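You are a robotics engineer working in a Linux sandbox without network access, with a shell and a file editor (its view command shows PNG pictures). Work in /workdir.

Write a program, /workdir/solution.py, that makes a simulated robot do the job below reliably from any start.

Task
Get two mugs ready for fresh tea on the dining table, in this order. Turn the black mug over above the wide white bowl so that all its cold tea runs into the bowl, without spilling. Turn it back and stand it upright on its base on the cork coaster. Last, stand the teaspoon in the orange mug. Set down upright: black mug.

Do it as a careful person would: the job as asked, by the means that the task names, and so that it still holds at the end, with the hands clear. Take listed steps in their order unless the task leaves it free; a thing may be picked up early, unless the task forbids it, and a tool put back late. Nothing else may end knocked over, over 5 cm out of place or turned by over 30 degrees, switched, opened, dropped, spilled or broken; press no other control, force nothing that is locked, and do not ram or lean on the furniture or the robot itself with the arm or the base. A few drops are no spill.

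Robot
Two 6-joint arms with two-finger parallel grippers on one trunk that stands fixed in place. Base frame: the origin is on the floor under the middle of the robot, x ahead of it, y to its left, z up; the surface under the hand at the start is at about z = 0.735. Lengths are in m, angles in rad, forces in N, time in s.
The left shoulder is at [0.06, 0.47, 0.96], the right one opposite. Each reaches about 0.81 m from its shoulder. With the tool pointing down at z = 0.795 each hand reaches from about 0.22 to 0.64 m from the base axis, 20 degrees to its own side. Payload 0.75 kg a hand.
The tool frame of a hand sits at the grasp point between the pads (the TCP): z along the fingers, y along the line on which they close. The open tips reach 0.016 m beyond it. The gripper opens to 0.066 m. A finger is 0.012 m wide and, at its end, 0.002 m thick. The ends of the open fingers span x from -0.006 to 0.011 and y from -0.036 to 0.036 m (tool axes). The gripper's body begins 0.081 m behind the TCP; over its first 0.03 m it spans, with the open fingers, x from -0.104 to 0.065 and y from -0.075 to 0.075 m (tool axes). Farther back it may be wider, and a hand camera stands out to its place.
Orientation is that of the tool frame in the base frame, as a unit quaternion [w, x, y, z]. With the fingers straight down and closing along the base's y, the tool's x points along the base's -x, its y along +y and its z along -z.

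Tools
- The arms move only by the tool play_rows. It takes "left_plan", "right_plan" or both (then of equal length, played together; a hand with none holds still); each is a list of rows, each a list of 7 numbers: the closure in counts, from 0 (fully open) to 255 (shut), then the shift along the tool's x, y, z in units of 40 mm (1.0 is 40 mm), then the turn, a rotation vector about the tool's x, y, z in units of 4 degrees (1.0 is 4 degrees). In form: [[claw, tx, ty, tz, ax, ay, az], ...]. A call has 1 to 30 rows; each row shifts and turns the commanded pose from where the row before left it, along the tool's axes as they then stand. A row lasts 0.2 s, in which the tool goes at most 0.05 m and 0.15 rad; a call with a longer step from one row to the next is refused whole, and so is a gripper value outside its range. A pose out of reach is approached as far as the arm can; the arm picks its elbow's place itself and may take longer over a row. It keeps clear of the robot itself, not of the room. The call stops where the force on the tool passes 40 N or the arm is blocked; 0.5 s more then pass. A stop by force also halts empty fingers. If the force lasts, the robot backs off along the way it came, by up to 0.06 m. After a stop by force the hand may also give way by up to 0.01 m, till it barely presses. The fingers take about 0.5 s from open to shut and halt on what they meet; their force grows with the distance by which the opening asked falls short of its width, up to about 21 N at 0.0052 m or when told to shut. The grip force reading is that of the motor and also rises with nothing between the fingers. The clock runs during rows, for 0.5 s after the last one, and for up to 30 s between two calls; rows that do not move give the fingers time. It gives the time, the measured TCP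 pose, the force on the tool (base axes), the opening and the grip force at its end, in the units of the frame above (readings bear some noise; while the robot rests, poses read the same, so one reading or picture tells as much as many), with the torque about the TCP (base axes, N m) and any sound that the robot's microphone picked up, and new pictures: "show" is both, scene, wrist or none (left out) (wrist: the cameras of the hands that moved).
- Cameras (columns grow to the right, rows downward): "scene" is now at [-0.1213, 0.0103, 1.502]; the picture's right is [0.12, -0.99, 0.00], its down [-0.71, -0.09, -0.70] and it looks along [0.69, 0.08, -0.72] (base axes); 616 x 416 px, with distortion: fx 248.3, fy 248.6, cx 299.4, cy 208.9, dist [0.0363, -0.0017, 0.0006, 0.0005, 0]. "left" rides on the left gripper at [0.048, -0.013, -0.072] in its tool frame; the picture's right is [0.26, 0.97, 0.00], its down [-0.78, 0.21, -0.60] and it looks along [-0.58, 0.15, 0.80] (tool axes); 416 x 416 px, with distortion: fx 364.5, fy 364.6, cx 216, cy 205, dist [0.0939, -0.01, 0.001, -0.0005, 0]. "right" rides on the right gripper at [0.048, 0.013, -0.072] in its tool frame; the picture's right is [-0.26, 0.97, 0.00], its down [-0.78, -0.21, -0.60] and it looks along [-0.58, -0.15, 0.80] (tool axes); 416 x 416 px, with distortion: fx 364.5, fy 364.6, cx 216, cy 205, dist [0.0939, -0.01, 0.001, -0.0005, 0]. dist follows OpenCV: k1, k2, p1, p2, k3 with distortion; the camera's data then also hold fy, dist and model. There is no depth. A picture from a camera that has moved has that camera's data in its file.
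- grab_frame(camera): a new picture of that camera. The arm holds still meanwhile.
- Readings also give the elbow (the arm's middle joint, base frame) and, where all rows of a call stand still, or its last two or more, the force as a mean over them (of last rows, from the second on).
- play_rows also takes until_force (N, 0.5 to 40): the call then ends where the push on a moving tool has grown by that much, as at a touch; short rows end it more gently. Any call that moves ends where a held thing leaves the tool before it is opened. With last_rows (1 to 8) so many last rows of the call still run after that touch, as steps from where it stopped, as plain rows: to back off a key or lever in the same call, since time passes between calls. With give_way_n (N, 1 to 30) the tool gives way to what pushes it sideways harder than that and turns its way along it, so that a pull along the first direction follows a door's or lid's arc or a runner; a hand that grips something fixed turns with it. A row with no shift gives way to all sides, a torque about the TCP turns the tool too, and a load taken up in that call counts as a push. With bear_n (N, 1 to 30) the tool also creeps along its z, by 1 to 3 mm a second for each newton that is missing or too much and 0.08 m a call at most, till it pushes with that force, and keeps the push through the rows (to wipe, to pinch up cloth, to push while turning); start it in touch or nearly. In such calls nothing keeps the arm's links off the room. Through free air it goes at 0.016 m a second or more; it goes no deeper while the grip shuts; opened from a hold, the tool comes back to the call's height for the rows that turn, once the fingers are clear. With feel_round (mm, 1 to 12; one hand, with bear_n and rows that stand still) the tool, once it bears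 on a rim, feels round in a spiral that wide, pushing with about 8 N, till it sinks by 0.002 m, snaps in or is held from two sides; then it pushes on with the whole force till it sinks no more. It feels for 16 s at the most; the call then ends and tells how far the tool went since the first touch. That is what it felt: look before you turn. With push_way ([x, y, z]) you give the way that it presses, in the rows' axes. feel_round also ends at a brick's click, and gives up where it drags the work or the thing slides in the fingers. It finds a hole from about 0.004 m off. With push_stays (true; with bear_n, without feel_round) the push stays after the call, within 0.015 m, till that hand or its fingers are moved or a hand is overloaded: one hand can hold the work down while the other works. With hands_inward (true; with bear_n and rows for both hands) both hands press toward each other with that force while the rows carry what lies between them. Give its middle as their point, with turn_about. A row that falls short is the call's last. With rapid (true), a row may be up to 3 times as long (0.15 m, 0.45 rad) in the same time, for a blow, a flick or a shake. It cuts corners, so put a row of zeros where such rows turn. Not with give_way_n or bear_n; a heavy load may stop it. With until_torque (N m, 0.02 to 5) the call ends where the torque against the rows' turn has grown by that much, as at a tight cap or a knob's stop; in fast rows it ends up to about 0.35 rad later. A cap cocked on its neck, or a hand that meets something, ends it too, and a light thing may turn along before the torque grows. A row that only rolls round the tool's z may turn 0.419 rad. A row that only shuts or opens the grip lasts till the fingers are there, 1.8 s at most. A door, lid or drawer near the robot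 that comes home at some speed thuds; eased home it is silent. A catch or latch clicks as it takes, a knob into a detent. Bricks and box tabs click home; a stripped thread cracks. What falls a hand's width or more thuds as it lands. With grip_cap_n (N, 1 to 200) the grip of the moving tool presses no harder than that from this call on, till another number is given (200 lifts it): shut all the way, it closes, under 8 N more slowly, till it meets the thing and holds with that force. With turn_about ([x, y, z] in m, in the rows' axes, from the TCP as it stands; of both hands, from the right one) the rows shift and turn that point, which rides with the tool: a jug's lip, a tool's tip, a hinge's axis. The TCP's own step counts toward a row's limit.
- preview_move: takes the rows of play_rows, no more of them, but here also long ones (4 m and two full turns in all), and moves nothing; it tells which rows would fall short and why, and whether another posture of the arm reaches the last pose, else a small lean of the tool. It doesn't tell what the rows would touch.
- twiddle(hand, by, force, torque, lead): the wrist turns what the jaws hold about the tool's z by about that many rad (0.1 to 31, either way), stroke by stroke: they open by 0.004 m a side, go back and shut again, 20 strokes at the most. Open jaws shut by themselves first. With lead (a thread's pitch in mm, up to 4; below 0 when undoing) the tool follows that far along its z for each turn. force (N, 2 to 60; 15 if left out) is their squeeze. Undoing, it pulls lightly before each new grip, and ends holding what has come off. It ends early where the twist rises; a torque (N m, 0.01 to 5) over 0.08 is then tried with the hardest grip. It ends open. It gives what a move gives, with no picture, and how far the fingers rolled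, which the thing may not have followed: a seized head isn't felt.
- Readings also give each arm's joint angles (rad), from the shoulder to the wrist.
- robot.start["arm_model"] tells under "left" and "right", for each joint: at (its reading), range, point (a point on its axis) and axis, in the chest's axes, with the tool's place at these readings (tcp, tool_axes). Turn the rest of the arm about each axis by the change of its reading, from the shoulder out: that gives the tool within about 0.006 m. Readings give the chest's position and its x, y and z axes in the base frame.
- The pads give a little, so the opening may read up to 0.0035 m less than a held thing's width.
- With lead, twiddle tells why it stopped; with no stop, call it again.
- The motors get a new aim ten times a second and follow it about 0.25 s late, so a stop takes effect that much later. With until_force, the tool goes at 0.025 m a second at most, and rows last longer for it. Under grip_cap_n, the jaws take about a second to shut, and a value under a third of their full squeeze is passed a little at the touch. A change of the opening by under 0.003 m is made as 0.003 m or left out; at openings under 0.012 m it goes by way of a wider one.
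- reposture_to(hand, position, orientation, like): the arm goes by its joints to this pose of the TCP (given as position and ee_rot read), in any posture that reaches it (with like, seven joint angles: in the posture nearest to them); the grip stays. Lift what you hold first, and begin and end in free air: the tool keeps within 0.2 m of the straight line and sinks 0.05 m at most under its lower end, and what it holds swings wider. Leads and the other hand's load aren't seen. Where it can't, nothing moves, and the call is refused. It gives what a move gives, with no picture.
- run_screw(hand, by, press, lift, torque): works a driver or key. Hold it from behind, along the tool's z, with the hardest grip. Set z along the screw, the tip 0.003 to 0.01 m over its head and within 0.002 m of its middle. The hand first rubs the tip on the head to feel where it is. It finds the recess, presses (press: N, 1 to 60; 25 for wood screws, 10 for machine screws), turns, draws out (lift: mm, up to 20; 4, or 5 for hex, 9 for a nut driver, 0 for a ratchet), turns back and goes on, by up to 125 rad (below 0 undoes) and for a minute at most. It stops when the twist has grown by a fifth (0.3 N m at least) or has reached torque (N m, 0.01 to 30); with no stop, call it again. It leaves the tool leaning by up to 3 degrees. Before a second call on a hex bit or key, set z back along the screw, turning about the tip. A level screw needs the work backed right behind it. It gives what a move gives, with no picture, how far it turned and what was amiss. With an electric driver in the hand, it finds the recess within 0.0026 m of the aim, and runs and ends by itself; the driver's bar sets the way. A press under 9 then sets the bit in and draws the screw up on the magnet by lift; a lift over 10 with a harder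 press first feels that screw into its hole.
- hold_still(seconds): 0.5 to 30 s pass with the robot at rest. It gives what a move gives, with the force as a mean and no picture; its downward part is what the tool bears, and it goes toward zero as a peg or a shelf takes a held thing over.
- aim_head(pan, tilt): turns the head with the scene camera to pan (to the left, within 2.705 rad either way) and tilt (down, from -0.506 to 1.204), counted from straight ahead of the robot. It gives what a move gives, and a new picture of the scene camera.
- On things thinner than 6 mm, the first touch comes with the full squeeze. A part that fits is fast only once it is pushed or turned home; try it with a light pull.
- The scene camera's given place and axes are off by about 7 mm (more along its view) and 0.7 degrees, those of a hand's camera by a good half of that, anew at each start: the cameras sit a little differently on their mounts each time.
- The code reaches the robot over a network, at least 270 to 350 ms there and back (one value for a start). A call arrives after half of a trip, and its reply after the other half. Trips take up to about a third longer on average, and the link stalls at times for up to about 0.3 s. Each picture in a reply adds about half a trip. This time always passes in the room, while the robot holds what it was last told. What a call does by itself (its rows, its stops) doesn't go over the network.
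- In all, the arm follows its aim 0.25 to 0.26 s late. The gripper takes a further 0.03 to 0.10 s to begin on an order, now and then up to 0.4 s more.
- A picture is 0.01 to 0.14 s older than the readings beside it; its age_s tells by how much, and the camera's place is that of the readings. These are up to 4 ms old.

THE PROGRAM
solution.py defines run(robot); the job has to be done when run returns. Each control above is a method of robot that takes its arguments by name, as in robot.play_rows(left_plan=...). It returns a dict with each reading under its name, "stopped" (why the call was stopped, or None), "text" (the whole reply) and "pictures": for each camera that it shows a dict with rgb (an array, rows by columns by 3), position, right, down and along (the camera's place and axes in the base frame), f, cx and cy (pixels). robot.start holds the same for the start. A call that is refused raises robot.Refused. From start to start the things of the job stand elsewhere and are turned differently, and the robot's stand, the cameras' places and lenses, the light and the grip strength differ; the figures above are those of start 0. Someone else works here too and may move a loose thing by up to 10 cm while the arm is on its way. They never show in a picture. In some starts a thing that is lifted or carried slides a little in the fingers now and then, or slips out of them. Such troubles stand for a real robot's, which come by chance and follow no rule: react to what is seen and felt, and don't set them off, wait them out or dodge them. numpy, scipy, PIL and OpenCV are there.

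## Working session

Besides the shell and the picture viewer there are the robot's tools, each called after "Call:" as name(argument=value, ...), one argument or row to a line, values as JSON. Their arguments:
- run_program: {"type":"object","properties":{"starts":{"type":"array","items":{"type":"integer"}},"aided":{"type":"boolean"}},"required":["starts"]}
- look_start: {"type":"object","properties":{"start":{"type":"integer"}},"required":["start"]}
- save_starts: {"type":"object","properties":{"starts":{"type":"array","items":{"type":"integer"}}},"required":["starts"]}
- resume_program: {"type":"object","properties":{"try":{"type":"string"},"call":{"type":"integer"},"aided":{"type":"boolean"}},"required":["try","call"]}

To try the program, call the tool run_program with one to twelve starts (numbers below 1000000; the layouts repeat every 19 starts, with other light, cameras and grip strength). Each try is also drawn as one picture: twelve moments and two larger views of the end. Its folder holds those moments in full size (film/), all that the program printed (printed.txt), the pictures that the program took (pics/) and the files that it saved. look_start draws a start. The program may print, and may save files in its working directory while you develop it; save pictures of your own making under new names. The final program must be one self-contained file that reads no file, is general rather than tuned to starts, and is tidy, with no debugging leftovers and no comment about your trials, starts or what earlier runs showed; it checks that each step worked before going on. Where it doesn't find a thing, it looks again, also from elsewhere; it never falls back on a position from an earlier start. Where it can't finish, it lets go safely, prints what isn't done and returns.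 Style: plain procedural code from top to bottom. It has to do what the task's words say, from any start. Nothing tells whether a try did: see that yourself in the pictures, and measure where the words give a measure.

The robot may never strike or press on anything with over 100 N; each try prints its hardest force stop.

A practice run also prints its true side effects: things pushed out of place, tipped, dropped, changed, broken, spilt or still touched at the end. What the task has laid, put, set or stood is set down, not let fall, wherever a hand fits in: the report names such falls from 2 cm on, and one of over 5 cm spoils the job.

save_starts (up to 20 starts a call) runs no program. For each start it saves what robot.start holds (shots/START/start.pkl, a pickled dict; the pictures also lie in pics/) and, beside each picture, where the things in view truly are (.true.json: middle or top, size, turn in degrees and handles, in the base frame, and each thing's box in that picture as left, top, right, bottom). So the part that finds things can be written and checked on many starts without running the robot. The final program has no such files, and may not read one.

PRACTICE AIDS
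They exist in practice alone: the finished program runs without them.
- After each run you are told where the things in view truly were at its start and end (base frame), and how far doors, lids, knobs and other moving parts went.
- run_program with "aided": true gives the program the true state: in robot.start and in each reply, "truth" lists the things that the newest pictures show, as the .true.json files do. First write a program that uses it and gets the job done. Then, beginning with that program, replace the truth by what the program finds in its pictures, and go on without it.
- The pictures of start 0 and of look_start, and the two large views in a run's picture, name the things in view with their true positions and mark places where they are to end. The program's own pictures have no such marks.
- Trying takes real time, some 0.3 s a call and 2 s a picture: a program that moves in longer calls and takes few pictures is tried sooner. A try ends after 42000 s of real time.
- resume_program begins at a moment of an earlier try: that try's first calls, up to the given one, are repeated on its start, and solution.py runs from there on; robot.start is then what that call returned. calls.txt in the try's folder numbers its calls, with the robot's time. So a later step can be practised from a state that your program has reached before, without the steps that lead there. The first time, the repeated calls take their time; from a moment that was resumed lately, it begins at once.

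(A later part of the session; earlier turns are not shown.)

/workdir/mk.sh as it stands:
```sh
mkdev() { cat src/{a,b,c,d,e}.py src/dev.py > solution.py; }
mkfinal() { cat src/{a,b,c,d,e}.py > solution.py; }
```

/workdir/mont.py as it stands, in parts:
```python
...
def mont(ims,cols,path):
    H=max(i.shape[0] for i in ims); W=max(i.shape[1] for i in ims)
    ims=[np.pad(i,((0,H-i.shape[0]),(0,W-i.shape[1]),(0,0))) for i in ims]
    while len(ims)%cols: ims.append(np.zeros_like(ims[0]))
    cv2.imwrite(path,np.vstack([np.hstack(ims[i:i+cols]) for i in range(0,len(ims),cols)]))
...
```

```bash
cd /workdir; cat d2.py src/dev.py mont.py t41.py
```

```text
exec(open('d1.py').read()+''.join(open(f'src/{c}.py').read() for c in 'cde'))
import copy,glob
from mont import mont
D=np.degrees
def load(d): return pickle.load(open(glob.glob(f'runs/{d}*')[0]+'/log.pkl','rb'))
def restore(L,i):
    """state as it was when reply i came in"""
    begin(Fake(L[0]['r'])); st=copy.deepcopy(L[min(i+1,len(L)-1)]['S'])
    for h in HANDS: S[h].update(st.pop(h))
    S.update(st); r={}
    for l in L[:i+1]: r={**r,**l['r']}
    S['reply']=r
def listing(L,a=1,b=None):
    for i,l in list(enumerate(L))[a:b]:
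        restore(L,i); h='right' if 'right_plan' in l['kw'] else 'left'; p,R=pose(h); r=S['reply']
        print(i,f"{r['t']:.1f}",l['name'][:4],l['kw'].get('camera',len(l['kw'].get(h+'_plan',[]))),l['where'].replace('>follow>play','').replace('>picture_of',''),h[0],p*1e3,'w',r[h+'_grip_width'],'F',np.array(r[h+'_ft_force']),'sag',D(S[h]['sag']),r['stopped'] or '')
def pics(L,sel=None,cams=('scene','left','right'),cols=5):
    ims=[]
    for i,l in enumerate(L):
        if sel is not None and i not in sel: continue
        for c in cams:
            p=l['r'].get('pictures',{}).get(c)
            if p:
                im=p['rgb'][...,::-1].copy()
                if c=='scene': im=cv2.resize(im[50:330,160:440],(416,416))
                cv2.putText(im,f"{i} {l['where'].split('>')[0]}",(3,15),0,.5,(0,255,0),1); ims.append(im)
    mont(ims,cols,'v/m.png')
def moves(L,tol=.003):
    last={}
    for i,l in enumerate(L):
        if not l['r'].get('truth'): continue
        for n,t in truth(l['r']).items():
            c=np.array(t['centre'])
            if n in last and n not in('coffee mug',) and np.linalg.norm(c-last[n][1])>tol: print('   moved',n,'between',last[n][0],i,(c-last[n][1])*1e3,'yaw',last[n][2],t['yaw'],l['where'])
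            last[n]=(i,c,t['yaw'])
def inhand(L):
    T0=truth(L[0]['r'])
    for i,l in enumerate(L):
        if i==0 or not l['r'].get('truth') or 'hold' not in l['S'] or len(l['S']['left']['load'])==0: continue
        t=truth(l['r']).get('coffee mug')
        if not t: continue
        restore(L,i); p,R=pose('left'); off=np.r_[S['things']['bowl']['at'][:2]-true_at(T0,'bowl'),0]
        print('   ',i,l['where'].split('>')[0],'centre',R.T@(t['centre']+off-p)*1e3,'handle',R.T@(t['handles'][0]+off-p)*1e3,'tilt',t['tilt'],'model',D(np.arccos((R@S['hold']['up'])[2])).round(),'low',t['foot_top_z'][0])


import pickle, sys, copy, traceback
_run = run
class _Spy:
    def __init__(s, robot):
        s._r = robot; s.start = robot.start; s.Refused = robot.Refused; s.log = [dict(name='start', kw={}, r=robot.start, where='')]
    def __getattr__(s, name):
        f = getattr(s._r, name)
        def call(**kw):
            fr = sys._getframe(2); names = []
            while fr and fr.f_code.co_name != 'run': names.append(f'{fr.f_code.co_name}'); fr = fr.f_back
            st = {k: copy.deepcopy(S[k]) for k in ("things", "hold", "origin", "spoon", "clutter") if k in S}
            for h in HANDS: st[h] = {k: copy.deepcopy(v) for k, v in S[h].items() if k not in ('camera', 'brightest', 'sightings')}
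            r = f(**kw)
            s.log.append(dict(name=name, kw=kw, r=r, S=st, where='>'.join(names[::-1])))
            return r
        return call
def run(robot):
    spy = _Spy(robot)
    try: _run(spy)
    except Exception: traceback.print_exc(file=sys.stdout)
    finally:
        print('calls', len(spy.log), 't', S['reply'].get('t'))
        pickle.dump(spy.log, open('log.pkl', 'wb'))
import sys,pickle,numpy as np,cv2
def mont(ims,cols,path):
    H=max(i.shape[0] for i in ims); W=max(i.shape[1] for i in ims)
    ims=[np.pad(i,((0,H-i.shape[0]),(0,W-i.shape[1]),(0,0))) for i in ims]
    while len(ims)%cols: ims.append(np.zeros_like(ims[0]))
    cv2.imwrite(path,np.vstack([np.hstack(ims[i:i+cols]) for i in range(0,len(ims),cols)]))
if __name__=='__main__':
    L=pickle.load(open(sys.argv[1]+'/log.pkl','rb')); cam=sys.argv[2].split(','); cols=int(sys.argv[3])
    sel=[int(x) for x in sys.argv[4].split(',')] if len(sys.argv)>4 else range(1,len(L))
    ims=[]
    for i in sel:
        for c in cam:
            p=L[i][2].get('pictures',{}).get(c)
            if p:
                im=p['rgb'][...,::-1].copy(); cv2.putText(im,f'{i} {L[i][0].split(":")[-1]}',(3,15),0,.5,(0,255,0),1); ims.append(im)
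    mont(ims,cols,'v/m.png')
exec(open('d2.py').read())
L=load(sys.argv[1]); a,b=int(sys.argv[2]),int(sys.argv[3])
T0=truth(L[0]['r']); off=None
for i,l in list(enumerate(L))[a:b]:
    if i==0: continue
    restore(L,i); h='right' if 'right_plan' in l['kw'] or (l['name']!='play_rows' and 'spoon' in l['where']) else 'left'; p,R=pose(h); r=S['reply']
    if off is None and 'bowl' in S['things']: off=np.r_[S['things']['bowl']['at'][:2]-true_at(T0,'bowl'),0]
    T=truth(l['r']) if l['r'].get('truth') else {}; t=T.get('teaspoon' if h=='right' else 'coffee mug')
    w=l['where'].replace('>follow>play','').replace('>picture_of','').replace('attempt>','').replace('both_views>','')
    w='>'.join(w.split('>')[-3:])
    print(i,f"{r['t']:.0f}",l['name'][:1],l['kw'].get('camera',len(l['kw'].get(h+'_plan',[]))),w,h[0],(p*1e3).round().astype(int),'r%.2f'%reach_of(h,p,R),'w%.1f/%.0f'%(r[h+'_grip_width']*1e3,r[h+'_grasp_force']),'F',np.array(r[h+'_ft_force']).round().astype(int),*(('T',((t['centre']+off)*1e3).round().astype(int),'y%.0f'%t['yaw'],'t',t.get('tilt')) if t and off is not None else ()),(r['stopped'] or '')[8:60])
```

```bash
cd /workdir; . ./mk.sh; mkdev; cat > t70.py <<'E'
import sys,glob,cv2,numpy as np
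from mont import mont
d=glob.glob('runs/'+sys.argv[1]+'*')[0]; a,b=int(sys.argv[2]),int(sys.argv[3])
ims=[]
for f in sorted(glob.glob(d+'/pics/*.png')):
    n=f.split('/')[-1]; i=int(n[:3])
    if a<=i<=b:
        im=cv2.imread(f)
        if 'scene' in n: im=cv2.resize(im[50:350,160:460],(416,416))
        cv2.putText(im,n,(3,15),0,.5,(0,255,0),1); ims.append(im)
mont(ims,4,'v/m.png')
E
python t70.py 021_start2000 148 178
```

```text
(no output)
```

View /workdir/v/m.png

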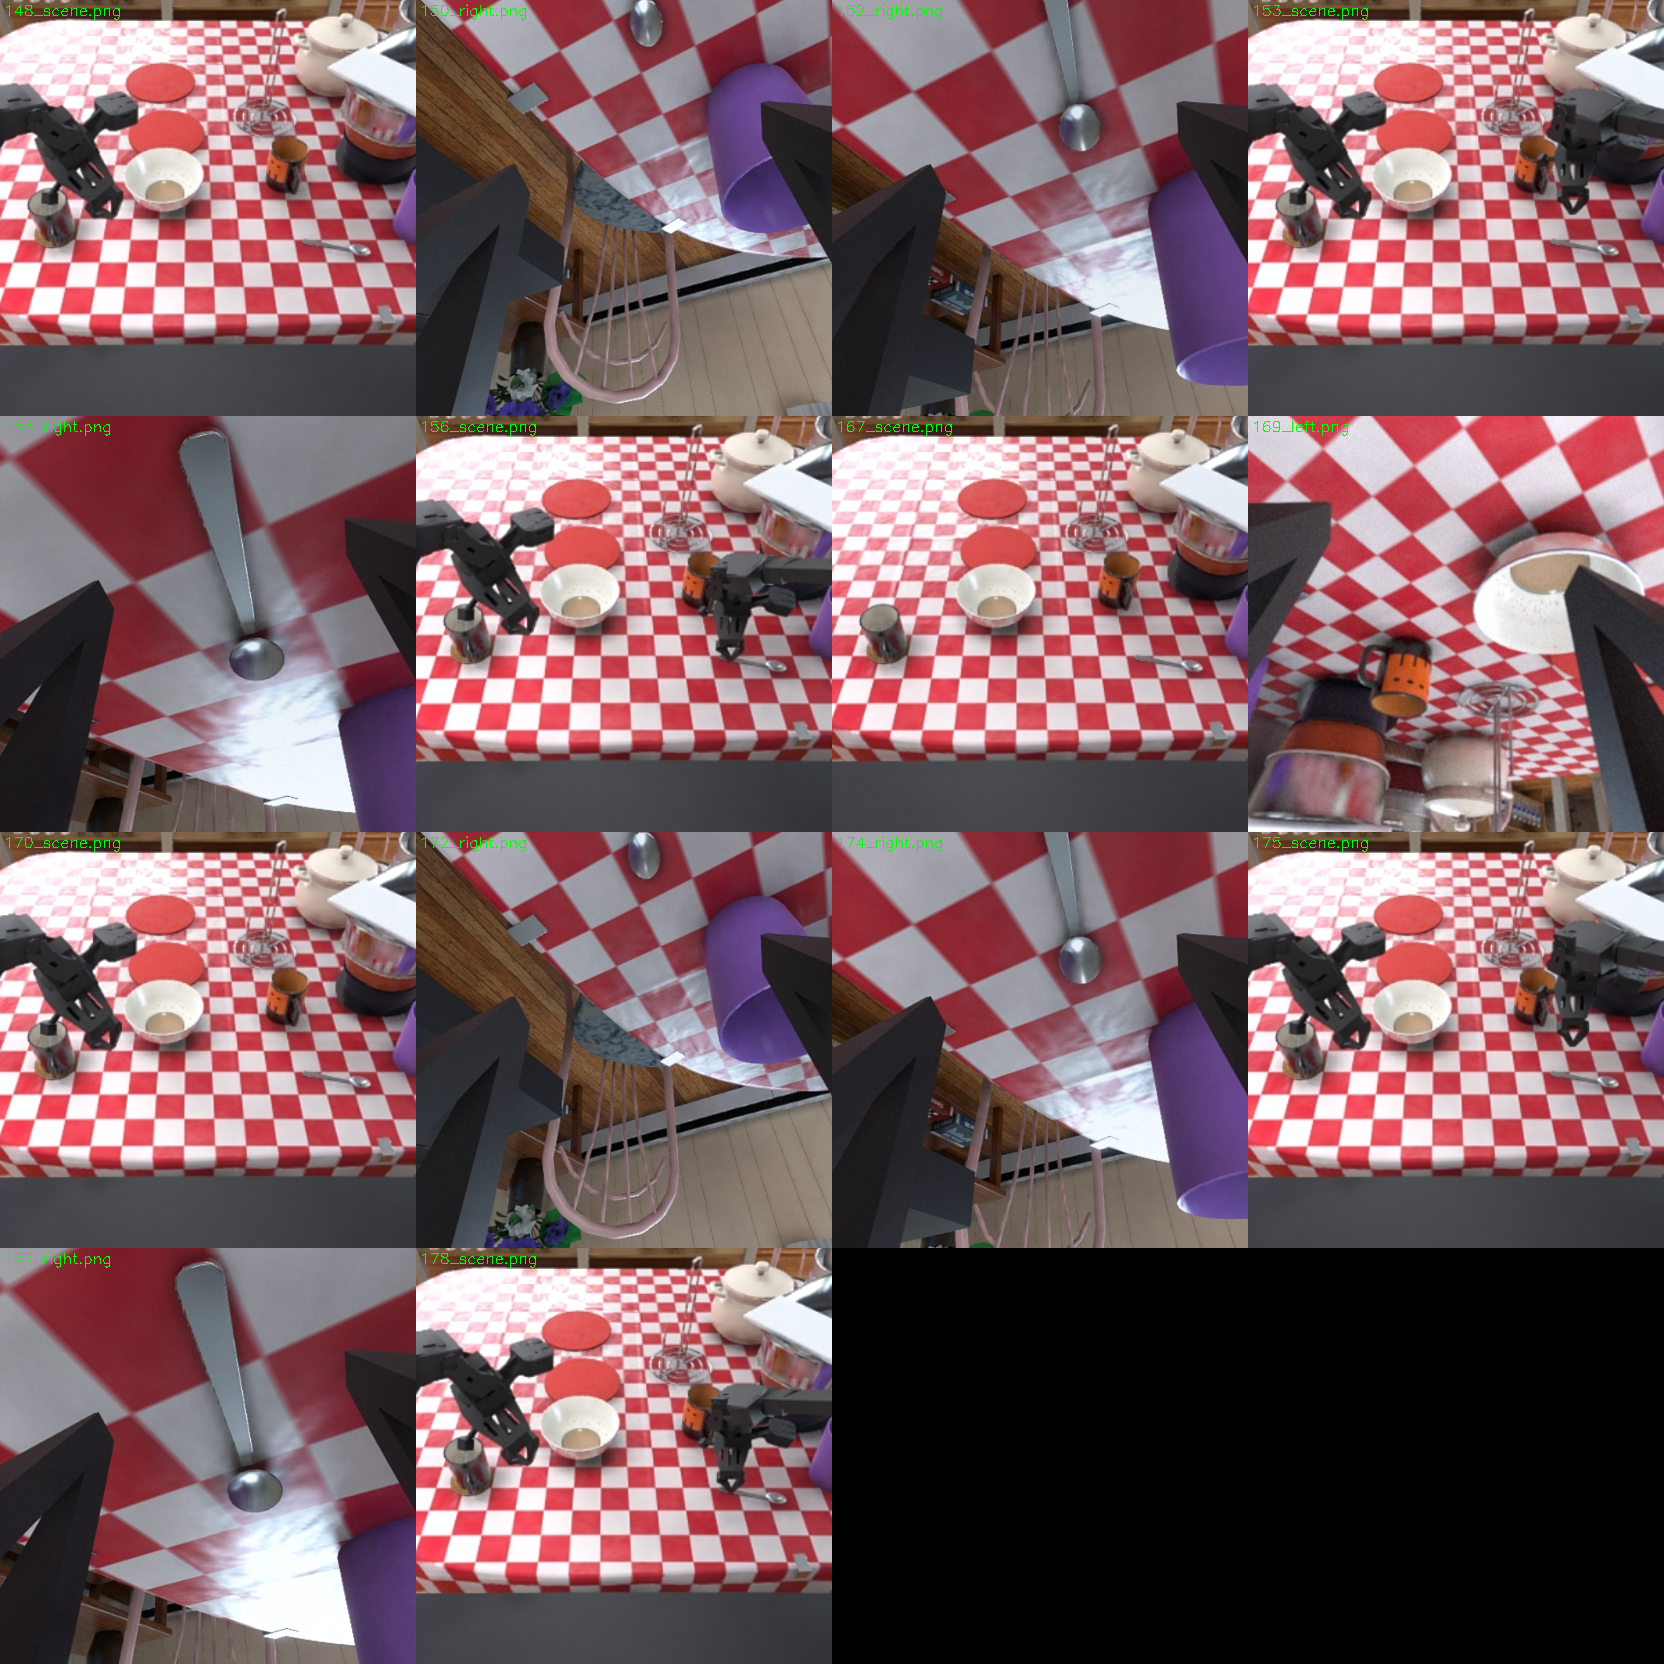

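Call:
run_program(
  starts=[2000,2001,2006,2009],
  aided=true,
)

```text
start 2000: the program ran to its end; ended at 205 s after 101 calls; force stops 0; side effects: none; picture: runs/022_start2000/film.png
truly, at the start (base frame, m): coffee mug middle [0.349, 0.066, 0.781], turned 157.0 degrees; noodle bowl middle [0.593, 0.056, 0.773], turned 176.0 degrees; cork coaster middle [0.485, 0.294, 0.738], turned -132.0 degrees; teaspoon middle [0.443, -0.298, 0.74], turned 163.0 degrees; autumn mug middle [0.625, -0.234, 0.788], turned -170.0 degrees; oilcloth clip middle [0.282, -0.38, 0.723], turned 90.0 degrees
truly, at the end (base frame, m): coffee mug middle [0.463, 0.285, 0.787], turned -167.0 degrees; noodle bowl middle [0.593, 0.056, 0.773], turned 176.0 degrees; cork coaster middle [0.486, 0.293, 0.738], turned -132.0 degrees; teaspoon middle [0.66, -0.232, 0.803], turned 86.0 degrees; autumn mug middle [0.625, -0.234, 0.788], turned -170.0 degrees; plastic tub middle [0.495, -0.51, 0.805], turned 90.0 degrees; oilcloth clip middle [0.282, -0.38, 0.723], turned 90.0 degrees; plastic box lid middle [0.675, -0.425, 0.988], turned 130.0 degrees
The job is done.
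calls 102 t 204.6

start 2001: the program ran to its end; ended at 847 s after 486 calls; force stops 0; side effects: none; picture: runs/022_start2001/film.png
truly, at the start (base frame, m): coffee mug middle [0.415, 0.151, 0.781], turned 43.0 degrees; noodle bowl middle [0.448, -0.071, 0.773], turned -88.0 degrees; cork coaster middle [0.565, 0.315, 0.738], turned -67.0 degrees; teaspoon middle [0.414, -0.41, 0.74], turned -40.0 degrees; autumn mug middle [0.515, -0.256, 0.788], turned 173.0 degrees
truly, at the end (base frame, m): coffee mug middle [0.55, 0.32, 0.787], turned 125.0 degrees; noodle bowl middle [0.448, -0.071, 0.773], turned -88.0 degrees; cork coaster middle [0.565, 0.314, 0.738], turned -67.0 degrees; teaspoon middle [0.414, -0.41, 0.74], turned -40.0 degrees; autumn mug middle [0.515, -0.256, 0.788], turned 173.0 degrees; oilcloth clip middle [0.282, -0.43, 0.723], turned 90.0 degrees; plastic tub middle [0.495, -0.56, 0.805], turned 90.0 degrees; plastic box lid middle [0.675, -0.475, 0.988], turned 130.0 degrees
Trouble: the teaspoon does not stay in one place
Trouble: the teaspoon does not stay in one place
Trouble: the teaspoon does not stay in one place
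Trouble: the teaspoon does not stay in one place
Trouble: the teaspoon does not stay in one place
Trouble: the teaspoon does not stay in one place
Trouble: the teaspoon does not stay in one place
Trouble: the teaspoon does not stay in one place
Not done: stand the teaspoon in the orange mug
calls 487 t 847.0

start 2006: the program ran to its end; ended at 240 s after 124 calls; force stops 1, the hardest at 40 N; side effects: none; picture: runs/022_start2006/film.png
truly, at the start (base frame, m): coffee mug middle [0.399, 0.207, 0.781], turned -73.0 degrees; noodle bowl middle [0.412, 0.005, 0.773], turned 80.0 degrees; cork coaster middle [0.665, 0.261, 0.738], turned 25.0 degrees; teaspoon middle [0.395, -0.279, 0.74], turned 3.0 degrees; autumn mug middle [0.577, -0.236, 0.788], turned 24.0 degrees; plastic box lid middle [0.625, -0.425, 0.988], turned 130.0 degrees; oilcloth clip middle [0.232, -0.38, 0.723], turned 90.0 degrees
truly, at the end (base frame, m): coffee mug middle [0.679, 0.262, 0.787], turned -21.0 degrees; noodle bowl middle [0.412, 0.005, 0.773], turned 80.0 degrees; cork coaster middle [0.665, 0.26, 0.738], turned 25.0 degrees; teaspoon middle [0.579, -0.247, 0.804], turned 72.0 degrees; autumn mug middle [0.577, -0.236, 0.788], turned 24.0 degrees; plastic box lid middle [0.625, -0.425, 0.988], turned 130.0 degrees; plastic tub middle [0.445, -0.51, 0.805], turned 90.0 degrees; oilcloth clip middle [0.232, -0.38, 0.723], turned 90.0 degrees
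Trouble: the left arm was stopped (stopped in row 2 (left hand): the force on the tool passed its limit at 40 N (the readings are from after the stop); the commanded pose is now the measured one)
The job is done.
calls 125 t 239.3

start 2009: the program ran to its end; ended at 287 s after 156 calls; force stops 0; side effects: none; picture: runs/022_start2009/film.png
truly, at the start (base frame, m): coffee mug middle [0.425, 0.186, 0.781], turned -148.0 degrees; noodle bowl middle [0.46, -0.028, 0.773], turned 167.0 degrees; cork coaster middle [0.626, 0.309, 0.738], turned 117.0 degrees; teaspoon middle [0.404, -0.244, 0.74], turned 153.0 degrees; autumn mug middle [0.625, -0.242, 0.788], turned 14.0 degrees; plastic box lid middle [0.625, -0.425, 0.988], turned 130.0 degrees; oilcloth clip middle [0.232, -0.38, 0.723], turned 90.0 degrees
truly, at the end (base frame, m): coffee mug middle [0.633, 0.287, 0.787], turned -59.0 degrees; noodle bowl middle [0.46, -0.028, 0.773], turned 167.0 degrees; cork coaster middle [0.626, 0.309, 0.738], turned 117.0 degrees; teaspoon middle [0.612, -0.251, 0.798], turned 40.0 degrees; autumn mug middle [0.625, -0.242, 0.788], turned 14.0 degrees; plastic box lid middle [0.625, -0.425, 0.988], turned 130.0 degrees; plastic tub middle [0.445, -0.51, 0.805], turned 90.0 degrees; oilcloth clip middle [0.232, -0.38, 0.723], turned 90.0 degrees
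Trouble: the teaspoon is out of sight
The job is done.
calls 157 t 286.7
```

```bash
cd /workdir; ls runs | tail -6; ls runs/022_start2001 | head; cat d1.py; cat runs/021_start2000/pics/155_right.json; cat sp.py; cat t44.py
```

```text
021_start2008
021_start2009
022_start2000
022_start2001
022_start2006
022_start2009
calls.txt
film
film.png
log.pkl
pics
printed.txt
solution.py
import pickle,sys,time,json
exec(open('src/a.py').read()+open('src/b.py').read())
np.set_printoptions(precision=1,suppress=True,linewidth=190)
class Fake:
    def __init__(s,st): s.start=st
def truth(r): return {t['name']:t for t in (r['truth']['things'] if isinstance(r['truth'],dict) else r['truth'])}
NM={'black mug':'coffee mug','orange mug':'autumn mug','bowl':'noodle bowl','coaster':'cork coaster','teaspoon':'teaspoon'}
def true_at(T,n):
    t=T[NM[n]]; y=rad(t['yaw']); return np.array(t['centre'][:2])-(.0195*heading(y)[:2] if 'mug' in n else 0)
def true_start(s):
    T={}
    for c in ['scene','left','right']:
        for t in json.load(open(f'/workdir/shots/{s}/pics/000_{c}.true.json'))['things']: T[t['name']]=t
    return T
_begin=begin
def begin(robot):
    _begin(robot); align_to_cloth(camera_of(robot.start["pictures"]["scene"]), 3)
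{"position": [0.4822, -0.2085, 0.847], "right": [0.8951, -0.4382, 0.0822], "down": [-0.3202, -0.5034, 0.8025], "along": [-0.3103, -0.7446, -0.5909], "f": 364.5, "cx": 216.0, "cy": 205.0, "fy": 364.6, "dist": [0.0939, -0.01, 0.001, -0.0005, 0], "model": "radial", "age_s": 0.05}P=dict(hid=0.6,dark=3,er=.006,res=1,lo=.25,sc=.3,side=.7,gt=.3,win=.025)
def match_spoon(views, area, step, angles):
    margin, height = round(0.08 / step), 0.006
    table = plane(grown(area, margin * step), TABLE, step)
    points = table + UP * height
    steel, foreign, total = 0.01*P.get('hs',.2), 0.01*P['hid'], 0.01
    for view in views:
        light, red, yellow, seen = features_at([view], points).transpose(2, 0, 1)
        for name in tall_things():
            seen = seen * (1 - covered(view, name, S["things"][name]["at"], points))
        if P['er']:
            k=2*round(P['er']/step)+1; seen=cv2.erode(seen,np.ones((k,k),np.uint8))
        rays = points - view["position"]
        white = whiteness(points - rays * height / rays[..., 2:]).astype(np.float32)
        shade = cv2.medianBlur(np.clip(128 + 100 * light, 0, 255).astype(np.uint8), 2 * round(P['win'] / step) + 1) / np.float32(100) - 1.28
        grey = np.clip(1.3 - (abs(red) + abs(yellow)) / P['gt'], 0, 1) * (1 - white + white * np.clip(abs(light - shade) / P['sc'] - P['lo'], 0, 1))
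        dark = {0:0,1:(-light - 0.5) / 0.4,2:(shade-light-.4)/.4,3:(-light - 0.9) / 0.4,4:(-light - 0.7) / 0.4}[P['dark']]
        weight = seen * (np.float32(view['f']/250) / np.linalg.norm(rays,axis=-1).astype(np.float32))**P['res']
        steel = steel + weight * grey
        foreign = foreign + weight * np.maximum(grey, np.clip(np.maximum(np.maximum(dark,P.get('pat',0)*white*(red-P.get('r0',.15))/.2), (yellow - 0.08) / 0.1), 0, 1))
        total = total + weight
    steel, foreign = steel / total, foreign / total
    places = []
    for angle in angles:
        inside, left, right = spoon_shapes(angle, step)
        left, right = cv2.filter2D(foreign, -1, left), cv2.filter2D(foreign, -1, right)
        scores = cv2.filter2D(steel, -1, inside) - P['side'] * np.maximum(left, right) - (1-P['side']) * np.minimum(left, right)
        if EX is not None:
            d=table[...,:2]-EX[0]; u=heading(EX[1])[:2]; al=np.clip(d@u,-.09,.09); scores=np.where(np.linalg.norm(d-al[...,None]*u,axis=-1)<.04,-1,scores)
        places.append(dict(best_place("teaspoon", scores, table, margin), angle=angle))
    return max(places, key=lambda place: place["score"])
exec(open('vw.py').read()+open('sp.py').read())
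import multiprocessing as mp
cv2.setNumThreads(1)
V=allviews(); n='teaspoon'; C=[]
for k,v in enumerate(V):
    if n not in v['true'] or v['cam']!='scene': continue
    w=v['where']; prev=V[k-1] if V[k-1]['run']==v['run'] and V[k-1]['i']==v['i']-1 and V[k-1]['cam']=='right' else None
    if w=='start': kind='start'
    elif v['i']==4 or 'pick_up_spoon>search' in w: kind='survey'
    elif 'pick_up_spoon' in w and prev: kind='pick'
    else: continue
    if kind=='start' and k%3: continue
    if v['run']=='014_start5' and v['i']>250: continue
    C.append((kind,v,([prev['view']] if kind=='pick' else [])+[v['view']]))
def ev(a):
    global EX
    par,j=a; P.update(par); kind,v,views=C[j]
    S['origin']=v['origin']; S['things']={m:dict(at=np.r_[a,TABLE]) for m,(a,y) in v['true'].items() if m!=n}; at,yaw=v['true'][n]; yaw+=np.pi/2
    EX=None; t=match_spoon(views,around(at,.012),STEP,yaw+rad(np.arange(-6,6.1,1.5))); e=np.linalg.norm(t['at'][:2]-at)*1e3; ea=D(wrap(t['angle']-yaw))
    r=match_spoon(views,around(at,.03),.002,yaw+np.pi+rad(np.arange(-5,5.1,5)))
    EX=(at,yaw); f=match_spoon(views,around(at,.13) if kind=='pick' else (.22,.7,-.54,.16),.002,rad(np.arange(0,360,10)))
    return t['score'],e,abs(ea),f['score'],t['score']-r['score'],*f['at'][:2]
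P0=dict(P)
with mp.Pool(2) as pool:
  for par in eval(sys.argv[1]):
    R=np.array(pool.map(ev,[({**P0,**par},j) for j in range(len(C))])); print(par)
    for k in('survey','start','pick'):
        J=[j for j,c in enumerate(C) if c[0]==k]; a=R[J]
        with np.printoptions(precision=2): print('  ',k,len(J),'true',np.percentile(a[:,0],[0,10,50]),'false',np.percentile(a[:,3],[50,90,100]),'err',np.percentile(a[:,1],[50,90,100]).round(1),'ang',np.percentile(a[:,2],[90,100]).round(),'flip',np.percentile(a[:,4],[0,10]))
        if len(sys.argv)>2:
            for j in sorted(J,key=lambda j:R[j,0])[:3]+sorted(J,key=lambda j:-R[j,3])[:3]: print('      ',C[j][1]['run'],C[j][1]['i'],' '.join('%.2f'%x for x in R[j]))
```

```bash
cd /workdir; cat vw.py mkviews.py; ls views | wc -l; du -sh views; python t70.py 021_start2006 100 175; cp v/m.png v/m1.png;  python t70.py 021_start2001 75 125; ls runs/021_start2001/pics/*.png | sed 's/.*\///' | tr '\n' ' ' | cut -c1-1800
```

```text
exec(open('d2.py').read())
def allviews(pat='*'):
    V=[]
    for f in sorted(glob.glob(f'views/{pat}.pkl')): V+=pickle.load(open(f,'rb'))
    for v in V: v['view']['features']=v['view']['features'].astype(np.float32)
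    return V
# cache of views with true places (in the program's frame)
exec(open('d2.py').read())
import os
def slim(v): return {k:(x.astype(np.float16) if k in('features','clear') else x) for k,x in v.items()}
def standing(T):
    o={}
    for n in NM:
        t=T.get(NM[n])
        if t and (t['tilt']<3 and t['foot_top_z'][0]<.743 and (n!='teaspoon' or t['centre'][2]<.745)): o[n]=(true_at(T,n),rad(t['yaw']))
    return o
os.makedirs('views',exist_ok=True)
for d in sorted(glob.glob('runs/'+sys.argv[1]+'*')) if sys.argv[1]!='shots' else []:
    L=pickle.load(open(d+'/log.pkl','rb')); T={**truth(L[0]['r']),**truth(L[4]['r'])}
    st=L[5]['S']; off=np.median([(st['things'][n]['at'][:2]-true_at(T,n)) for n in NM],0); out=[]
    for i,l in enumerate(L):
        T={**T,**(truth(l['r']) if l['r'].get('truth') else {})}
        if i<4 or not l['r'].get('pictures'): continue
        restore(L,i)
        for c in l['r']['pictures']:
            if c=='scene': v=scene_view()
            else:
                p,R=pose(c); arm=S[c]; cam=camera_of(l['r']['pictures'][c]); cam=dict(cam,position=p+R@arm['mount'],axes=R@arm['camera']['axes'])
                if opening(c)<.0645: continue
                cam=align_to_cloth(cam,3) or cam; R=cam['axes']@arm['camera']['axes'].T; p=cam['position']-R@arm['mount']
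                v=make_view(cam,np.r_[placed(hand_balls(opening(c))[:8],p,R),arm_balls(OTHER[c])])
            out.append(dict(run=d[5:],i=i,cam=c,where=l['where'].replace('attempt>',''),view=slim(v),origin=S['origin'],true={n:(a+off,y) for n,(a,y) in standing(T).items()},T=T,off=off))
    pickle.dump(out,open(f'views/{d[5:]}.pkl','wb')); print(d,len(out),end='; ')
if sys.argv[1]=='shots':
  out=[]
  for s in sorted(int(x) for x in os.listdir('shots')):
    begin(Fake(pickle.load(open(f'shots/{s}/start.pkl','rb')))); T=true_start(s); v=scene_view()
    E=[]
    for n in ('bowl','coaster','orange mug'):
        if NM[n] in T:
            r=find_round(n,[v],around(true_at(T,n),.04),TABLE); E.append((r['score'],r['at'][:2]-true_at(T,n)))
    off=np.median([e for sc,e in E if sc>.78] or [max(E,key=lambda e:e[0])[1]],0)
    out.append(dict(run=f'shot{s}',i=0,cam='scene',where='start',view=slim(v),origin=S['origin'],true={n:(a+off,y) for n,(a,y) in standing(T).items()},T=T,off=off))
  pickle.dump(out,open('views/shots.pkl','wb'))
21
1.3G	views
000_left.png 000_right.png 000_scene.png 002_right.png 005_scene.png 008_left.png 009_scene.png 011_left.png 012_scene.png 023_right.png 024_scene.png 026_right.png 027_scene.png 043_right.png 045_scene.png 050_right.png 051_scene.png 054_right.png 055_scene.png 067_right.png 069_scene.png 071_scene.png 073_left.png 074_scene.png 076_right.png 079_right.png 080_scene.png 082_right.png 083_scene.png 095_scene.png 097_left.png 098_scene.png 101_scene.png 102_scene.png 103_scene.png 105_right.png 107_right.png 110_right.png 112_right.png 116_left.png 118_left.png 120_left.png 123_left.png 134_scene.png 136_left.png 137_scene.png 140_scene.png 141_scene.png 142_scene.png 144_right.png 146_right.png 149_right.png 151_right.png 154_left.png 157_left.png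 159_left.png 161_left.png 172_scene.png 174_left.png 175_scene.png 178_scene.png 179_scene.png 180_scene.png 182_right.png 184_right.png 186_right.png 189_right.png 192_left.png 194_left.png 196_left.png 199_left.png 209_scene.png 211_left.png 212_scene.png 215_scene.png 216_scene.png 217_scene.png 219_right.png 221_right.png 223_right.png 225_right.png 229_left.png 231_left.png 233_left.png 235_left.png 246_scene.png 248_left.png 249_scene.png 252_scene.png 253_scene.png 254_scene.png 256_right.png 258_right.png 260_right.png 262_right.png 265_left.png 268_left.png 270_left.png 272_left.png 283_scene.png 285_left.png 286_scene.png 289_scene.png 290_scene.png 291_scene.png 293_right.png 295_right.png 297_right.png 299_right.png 302_left.png 305_left.png 307_left.png 309_left.png 319_scene.png 321_left.png 322_scene.png 325_scene.png 326_scene.png 327_scene.png 329_right.png 331_right.png 333_right.png 335_right.png 338_left.png 340_left.png 343_left.png 345_left.png 
```

View /workdir/v/m.png

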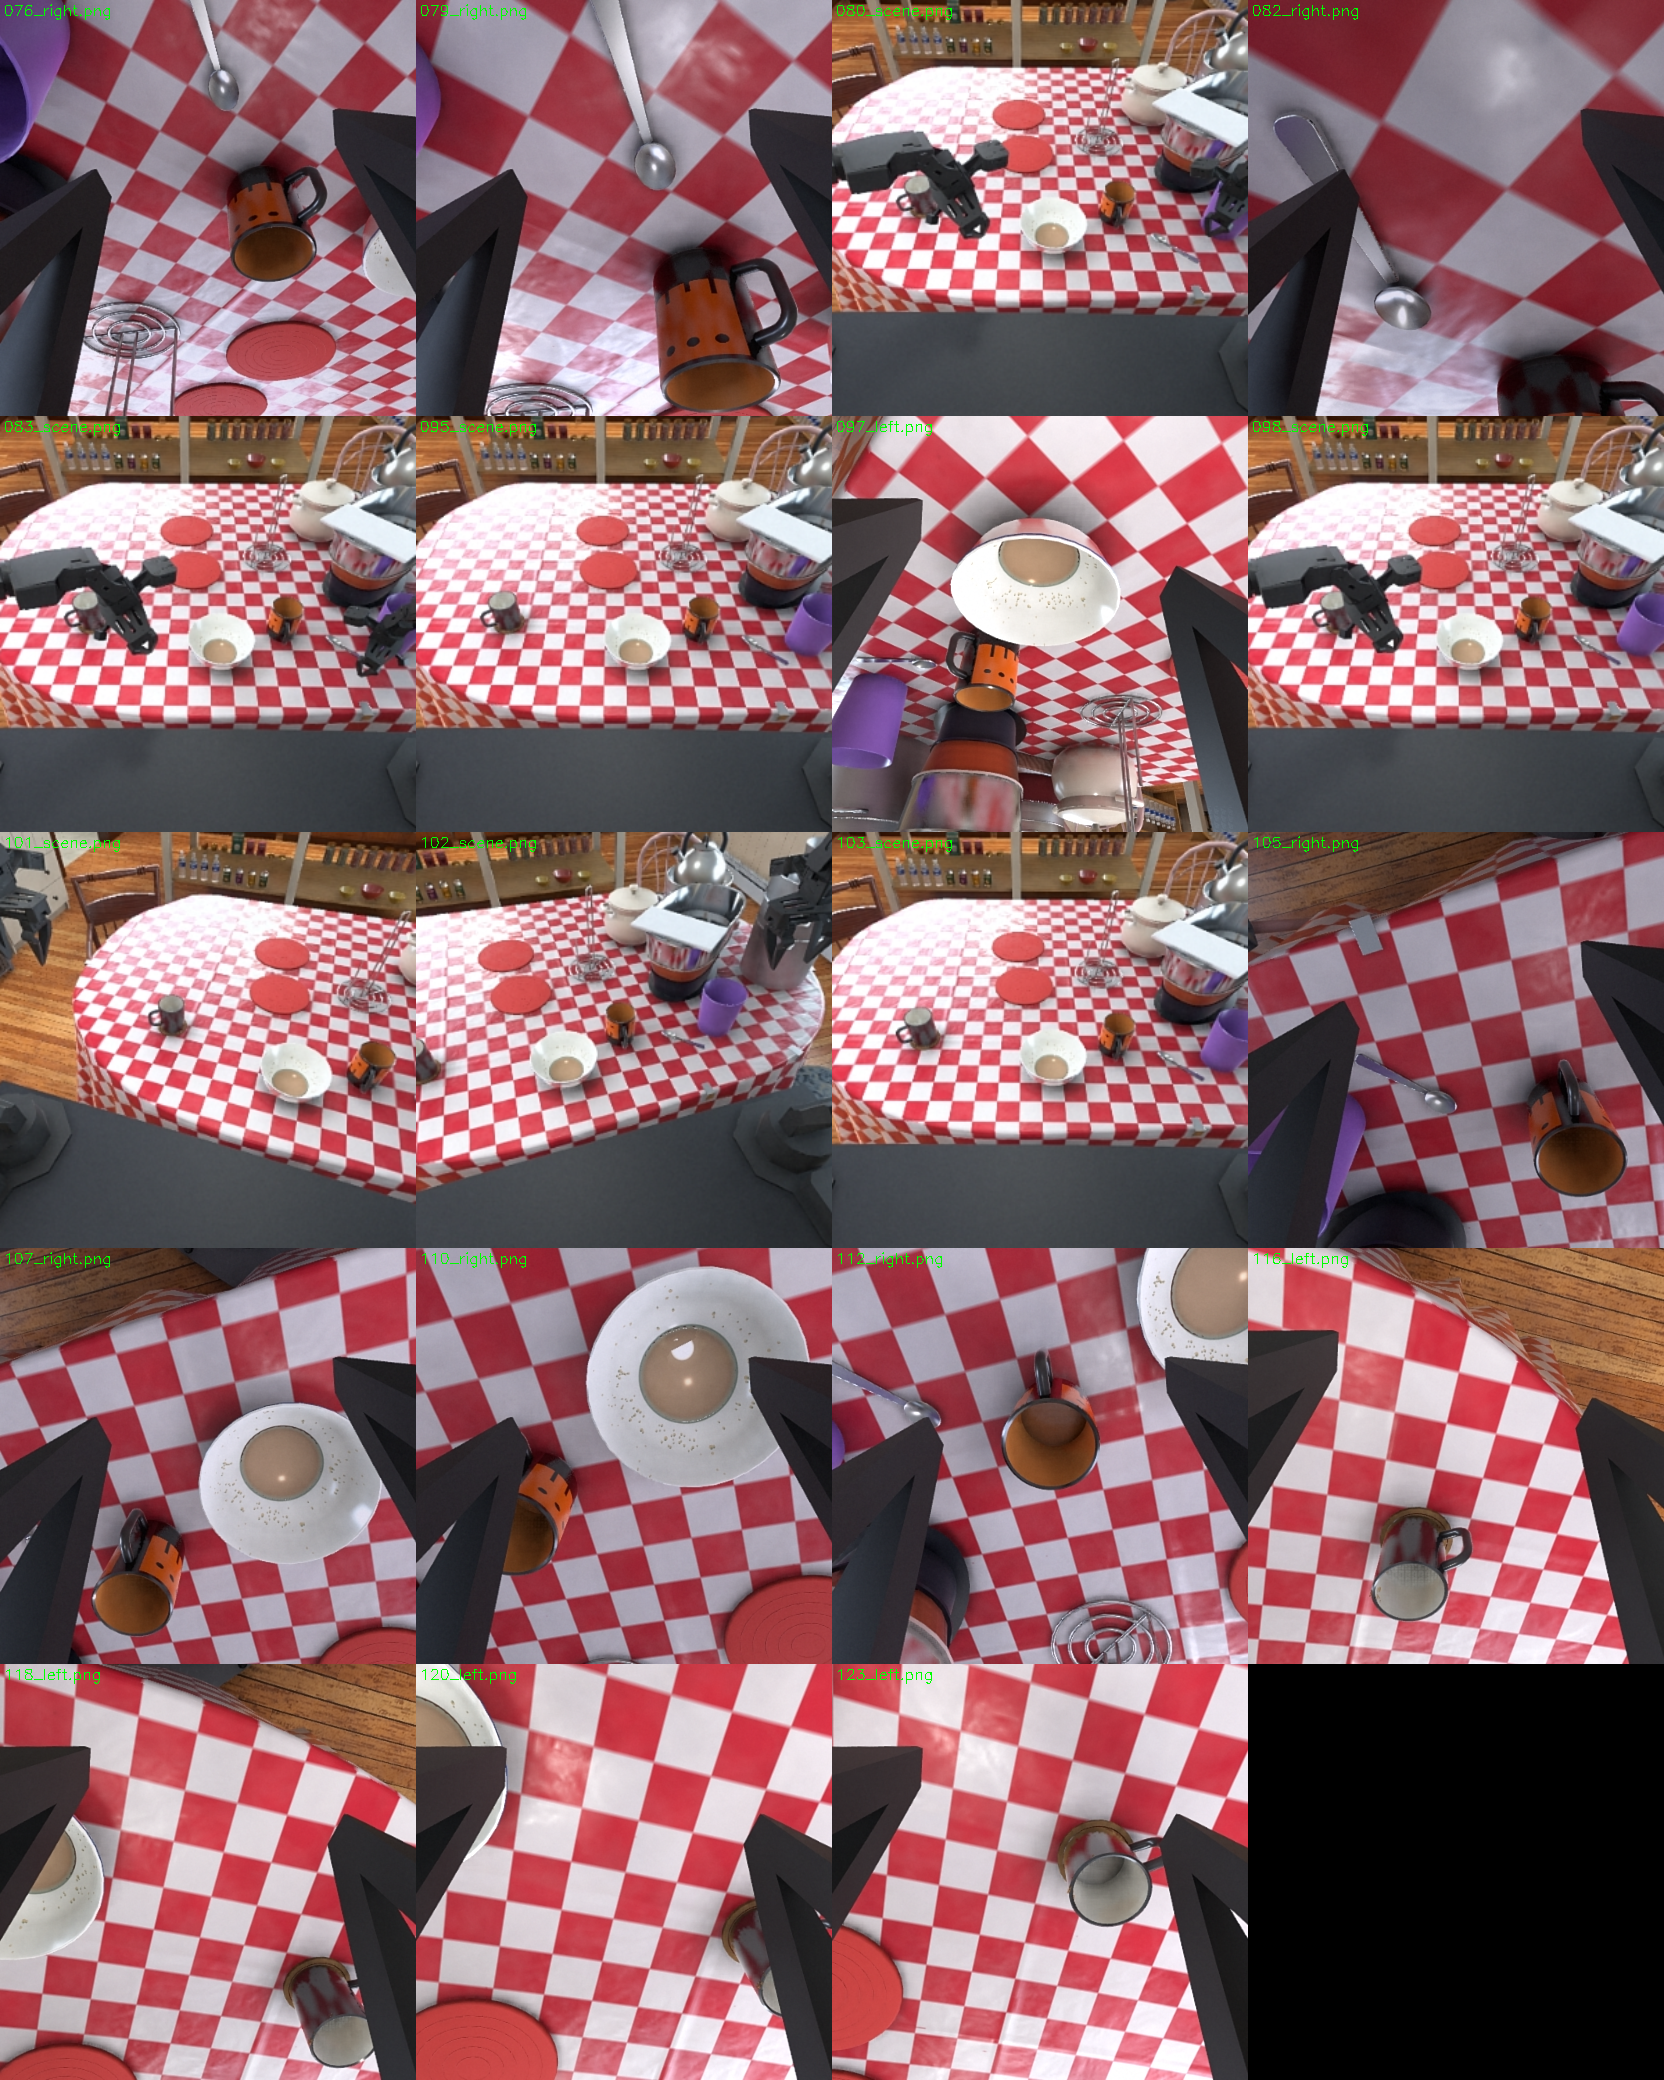

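```bash
cd /workdir; ls runs/021_start2006/pics/*.png | sed 's/.*\///' | tr '\n' ' ' | cut -c1-1200; python t70.py 021_start2006 105 160
```

```text
000_left.png 000_right.png 000_scene.png 002_right.png 005_scene.png 008_left.png 009_scene.png 011_left.png 012_scene.png 023_right.png 024_scene.png 026_right.png 027_scene.png 043_right.png 044_scene.png 049_right.png 050_scene.png 055_right.png 056_scene.png 070_right.png 071_scene.png 073_scene.png 075_left.png 076_scene.png 078_right.png 081_right.png 082_scene.png 084_right.png 085_scene.png 108_scene.png 110_left.png 111_scene.png 114_scene.png 115_scene.png 116_scene.png 118_right.png 122_right.png 124_right.png 125_scene.png 127_right.png 128_scene.png 139_scene.png 141_left.png 142_scene.png 145_scene.png 146_scene.png 147_scene.png 149_right.png 153_right.png 155_right.png 156_scene.png 158_right.png 159_scene.png 170_scene.png 172_left.png 173_scene.png 176_scene.png 177_scene.png 178_scene.png 180_right.png 183_right.png 185_right.png 187_scene.png 189_right.png 190_scene.png 201_scene.png 203_left.png 204_scene.png 207_scene.png 208_scene.png 209_scene.png 211_right.png 214_right.png 216_right.png 217_scene.png 219_right.png 220_scene.png 230_scene.png 232_left.png 233_scene.png 236_scene.png 237_scene.png 238_scene.png 240_right.png 243_right.png 245_right.png 246_s
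```

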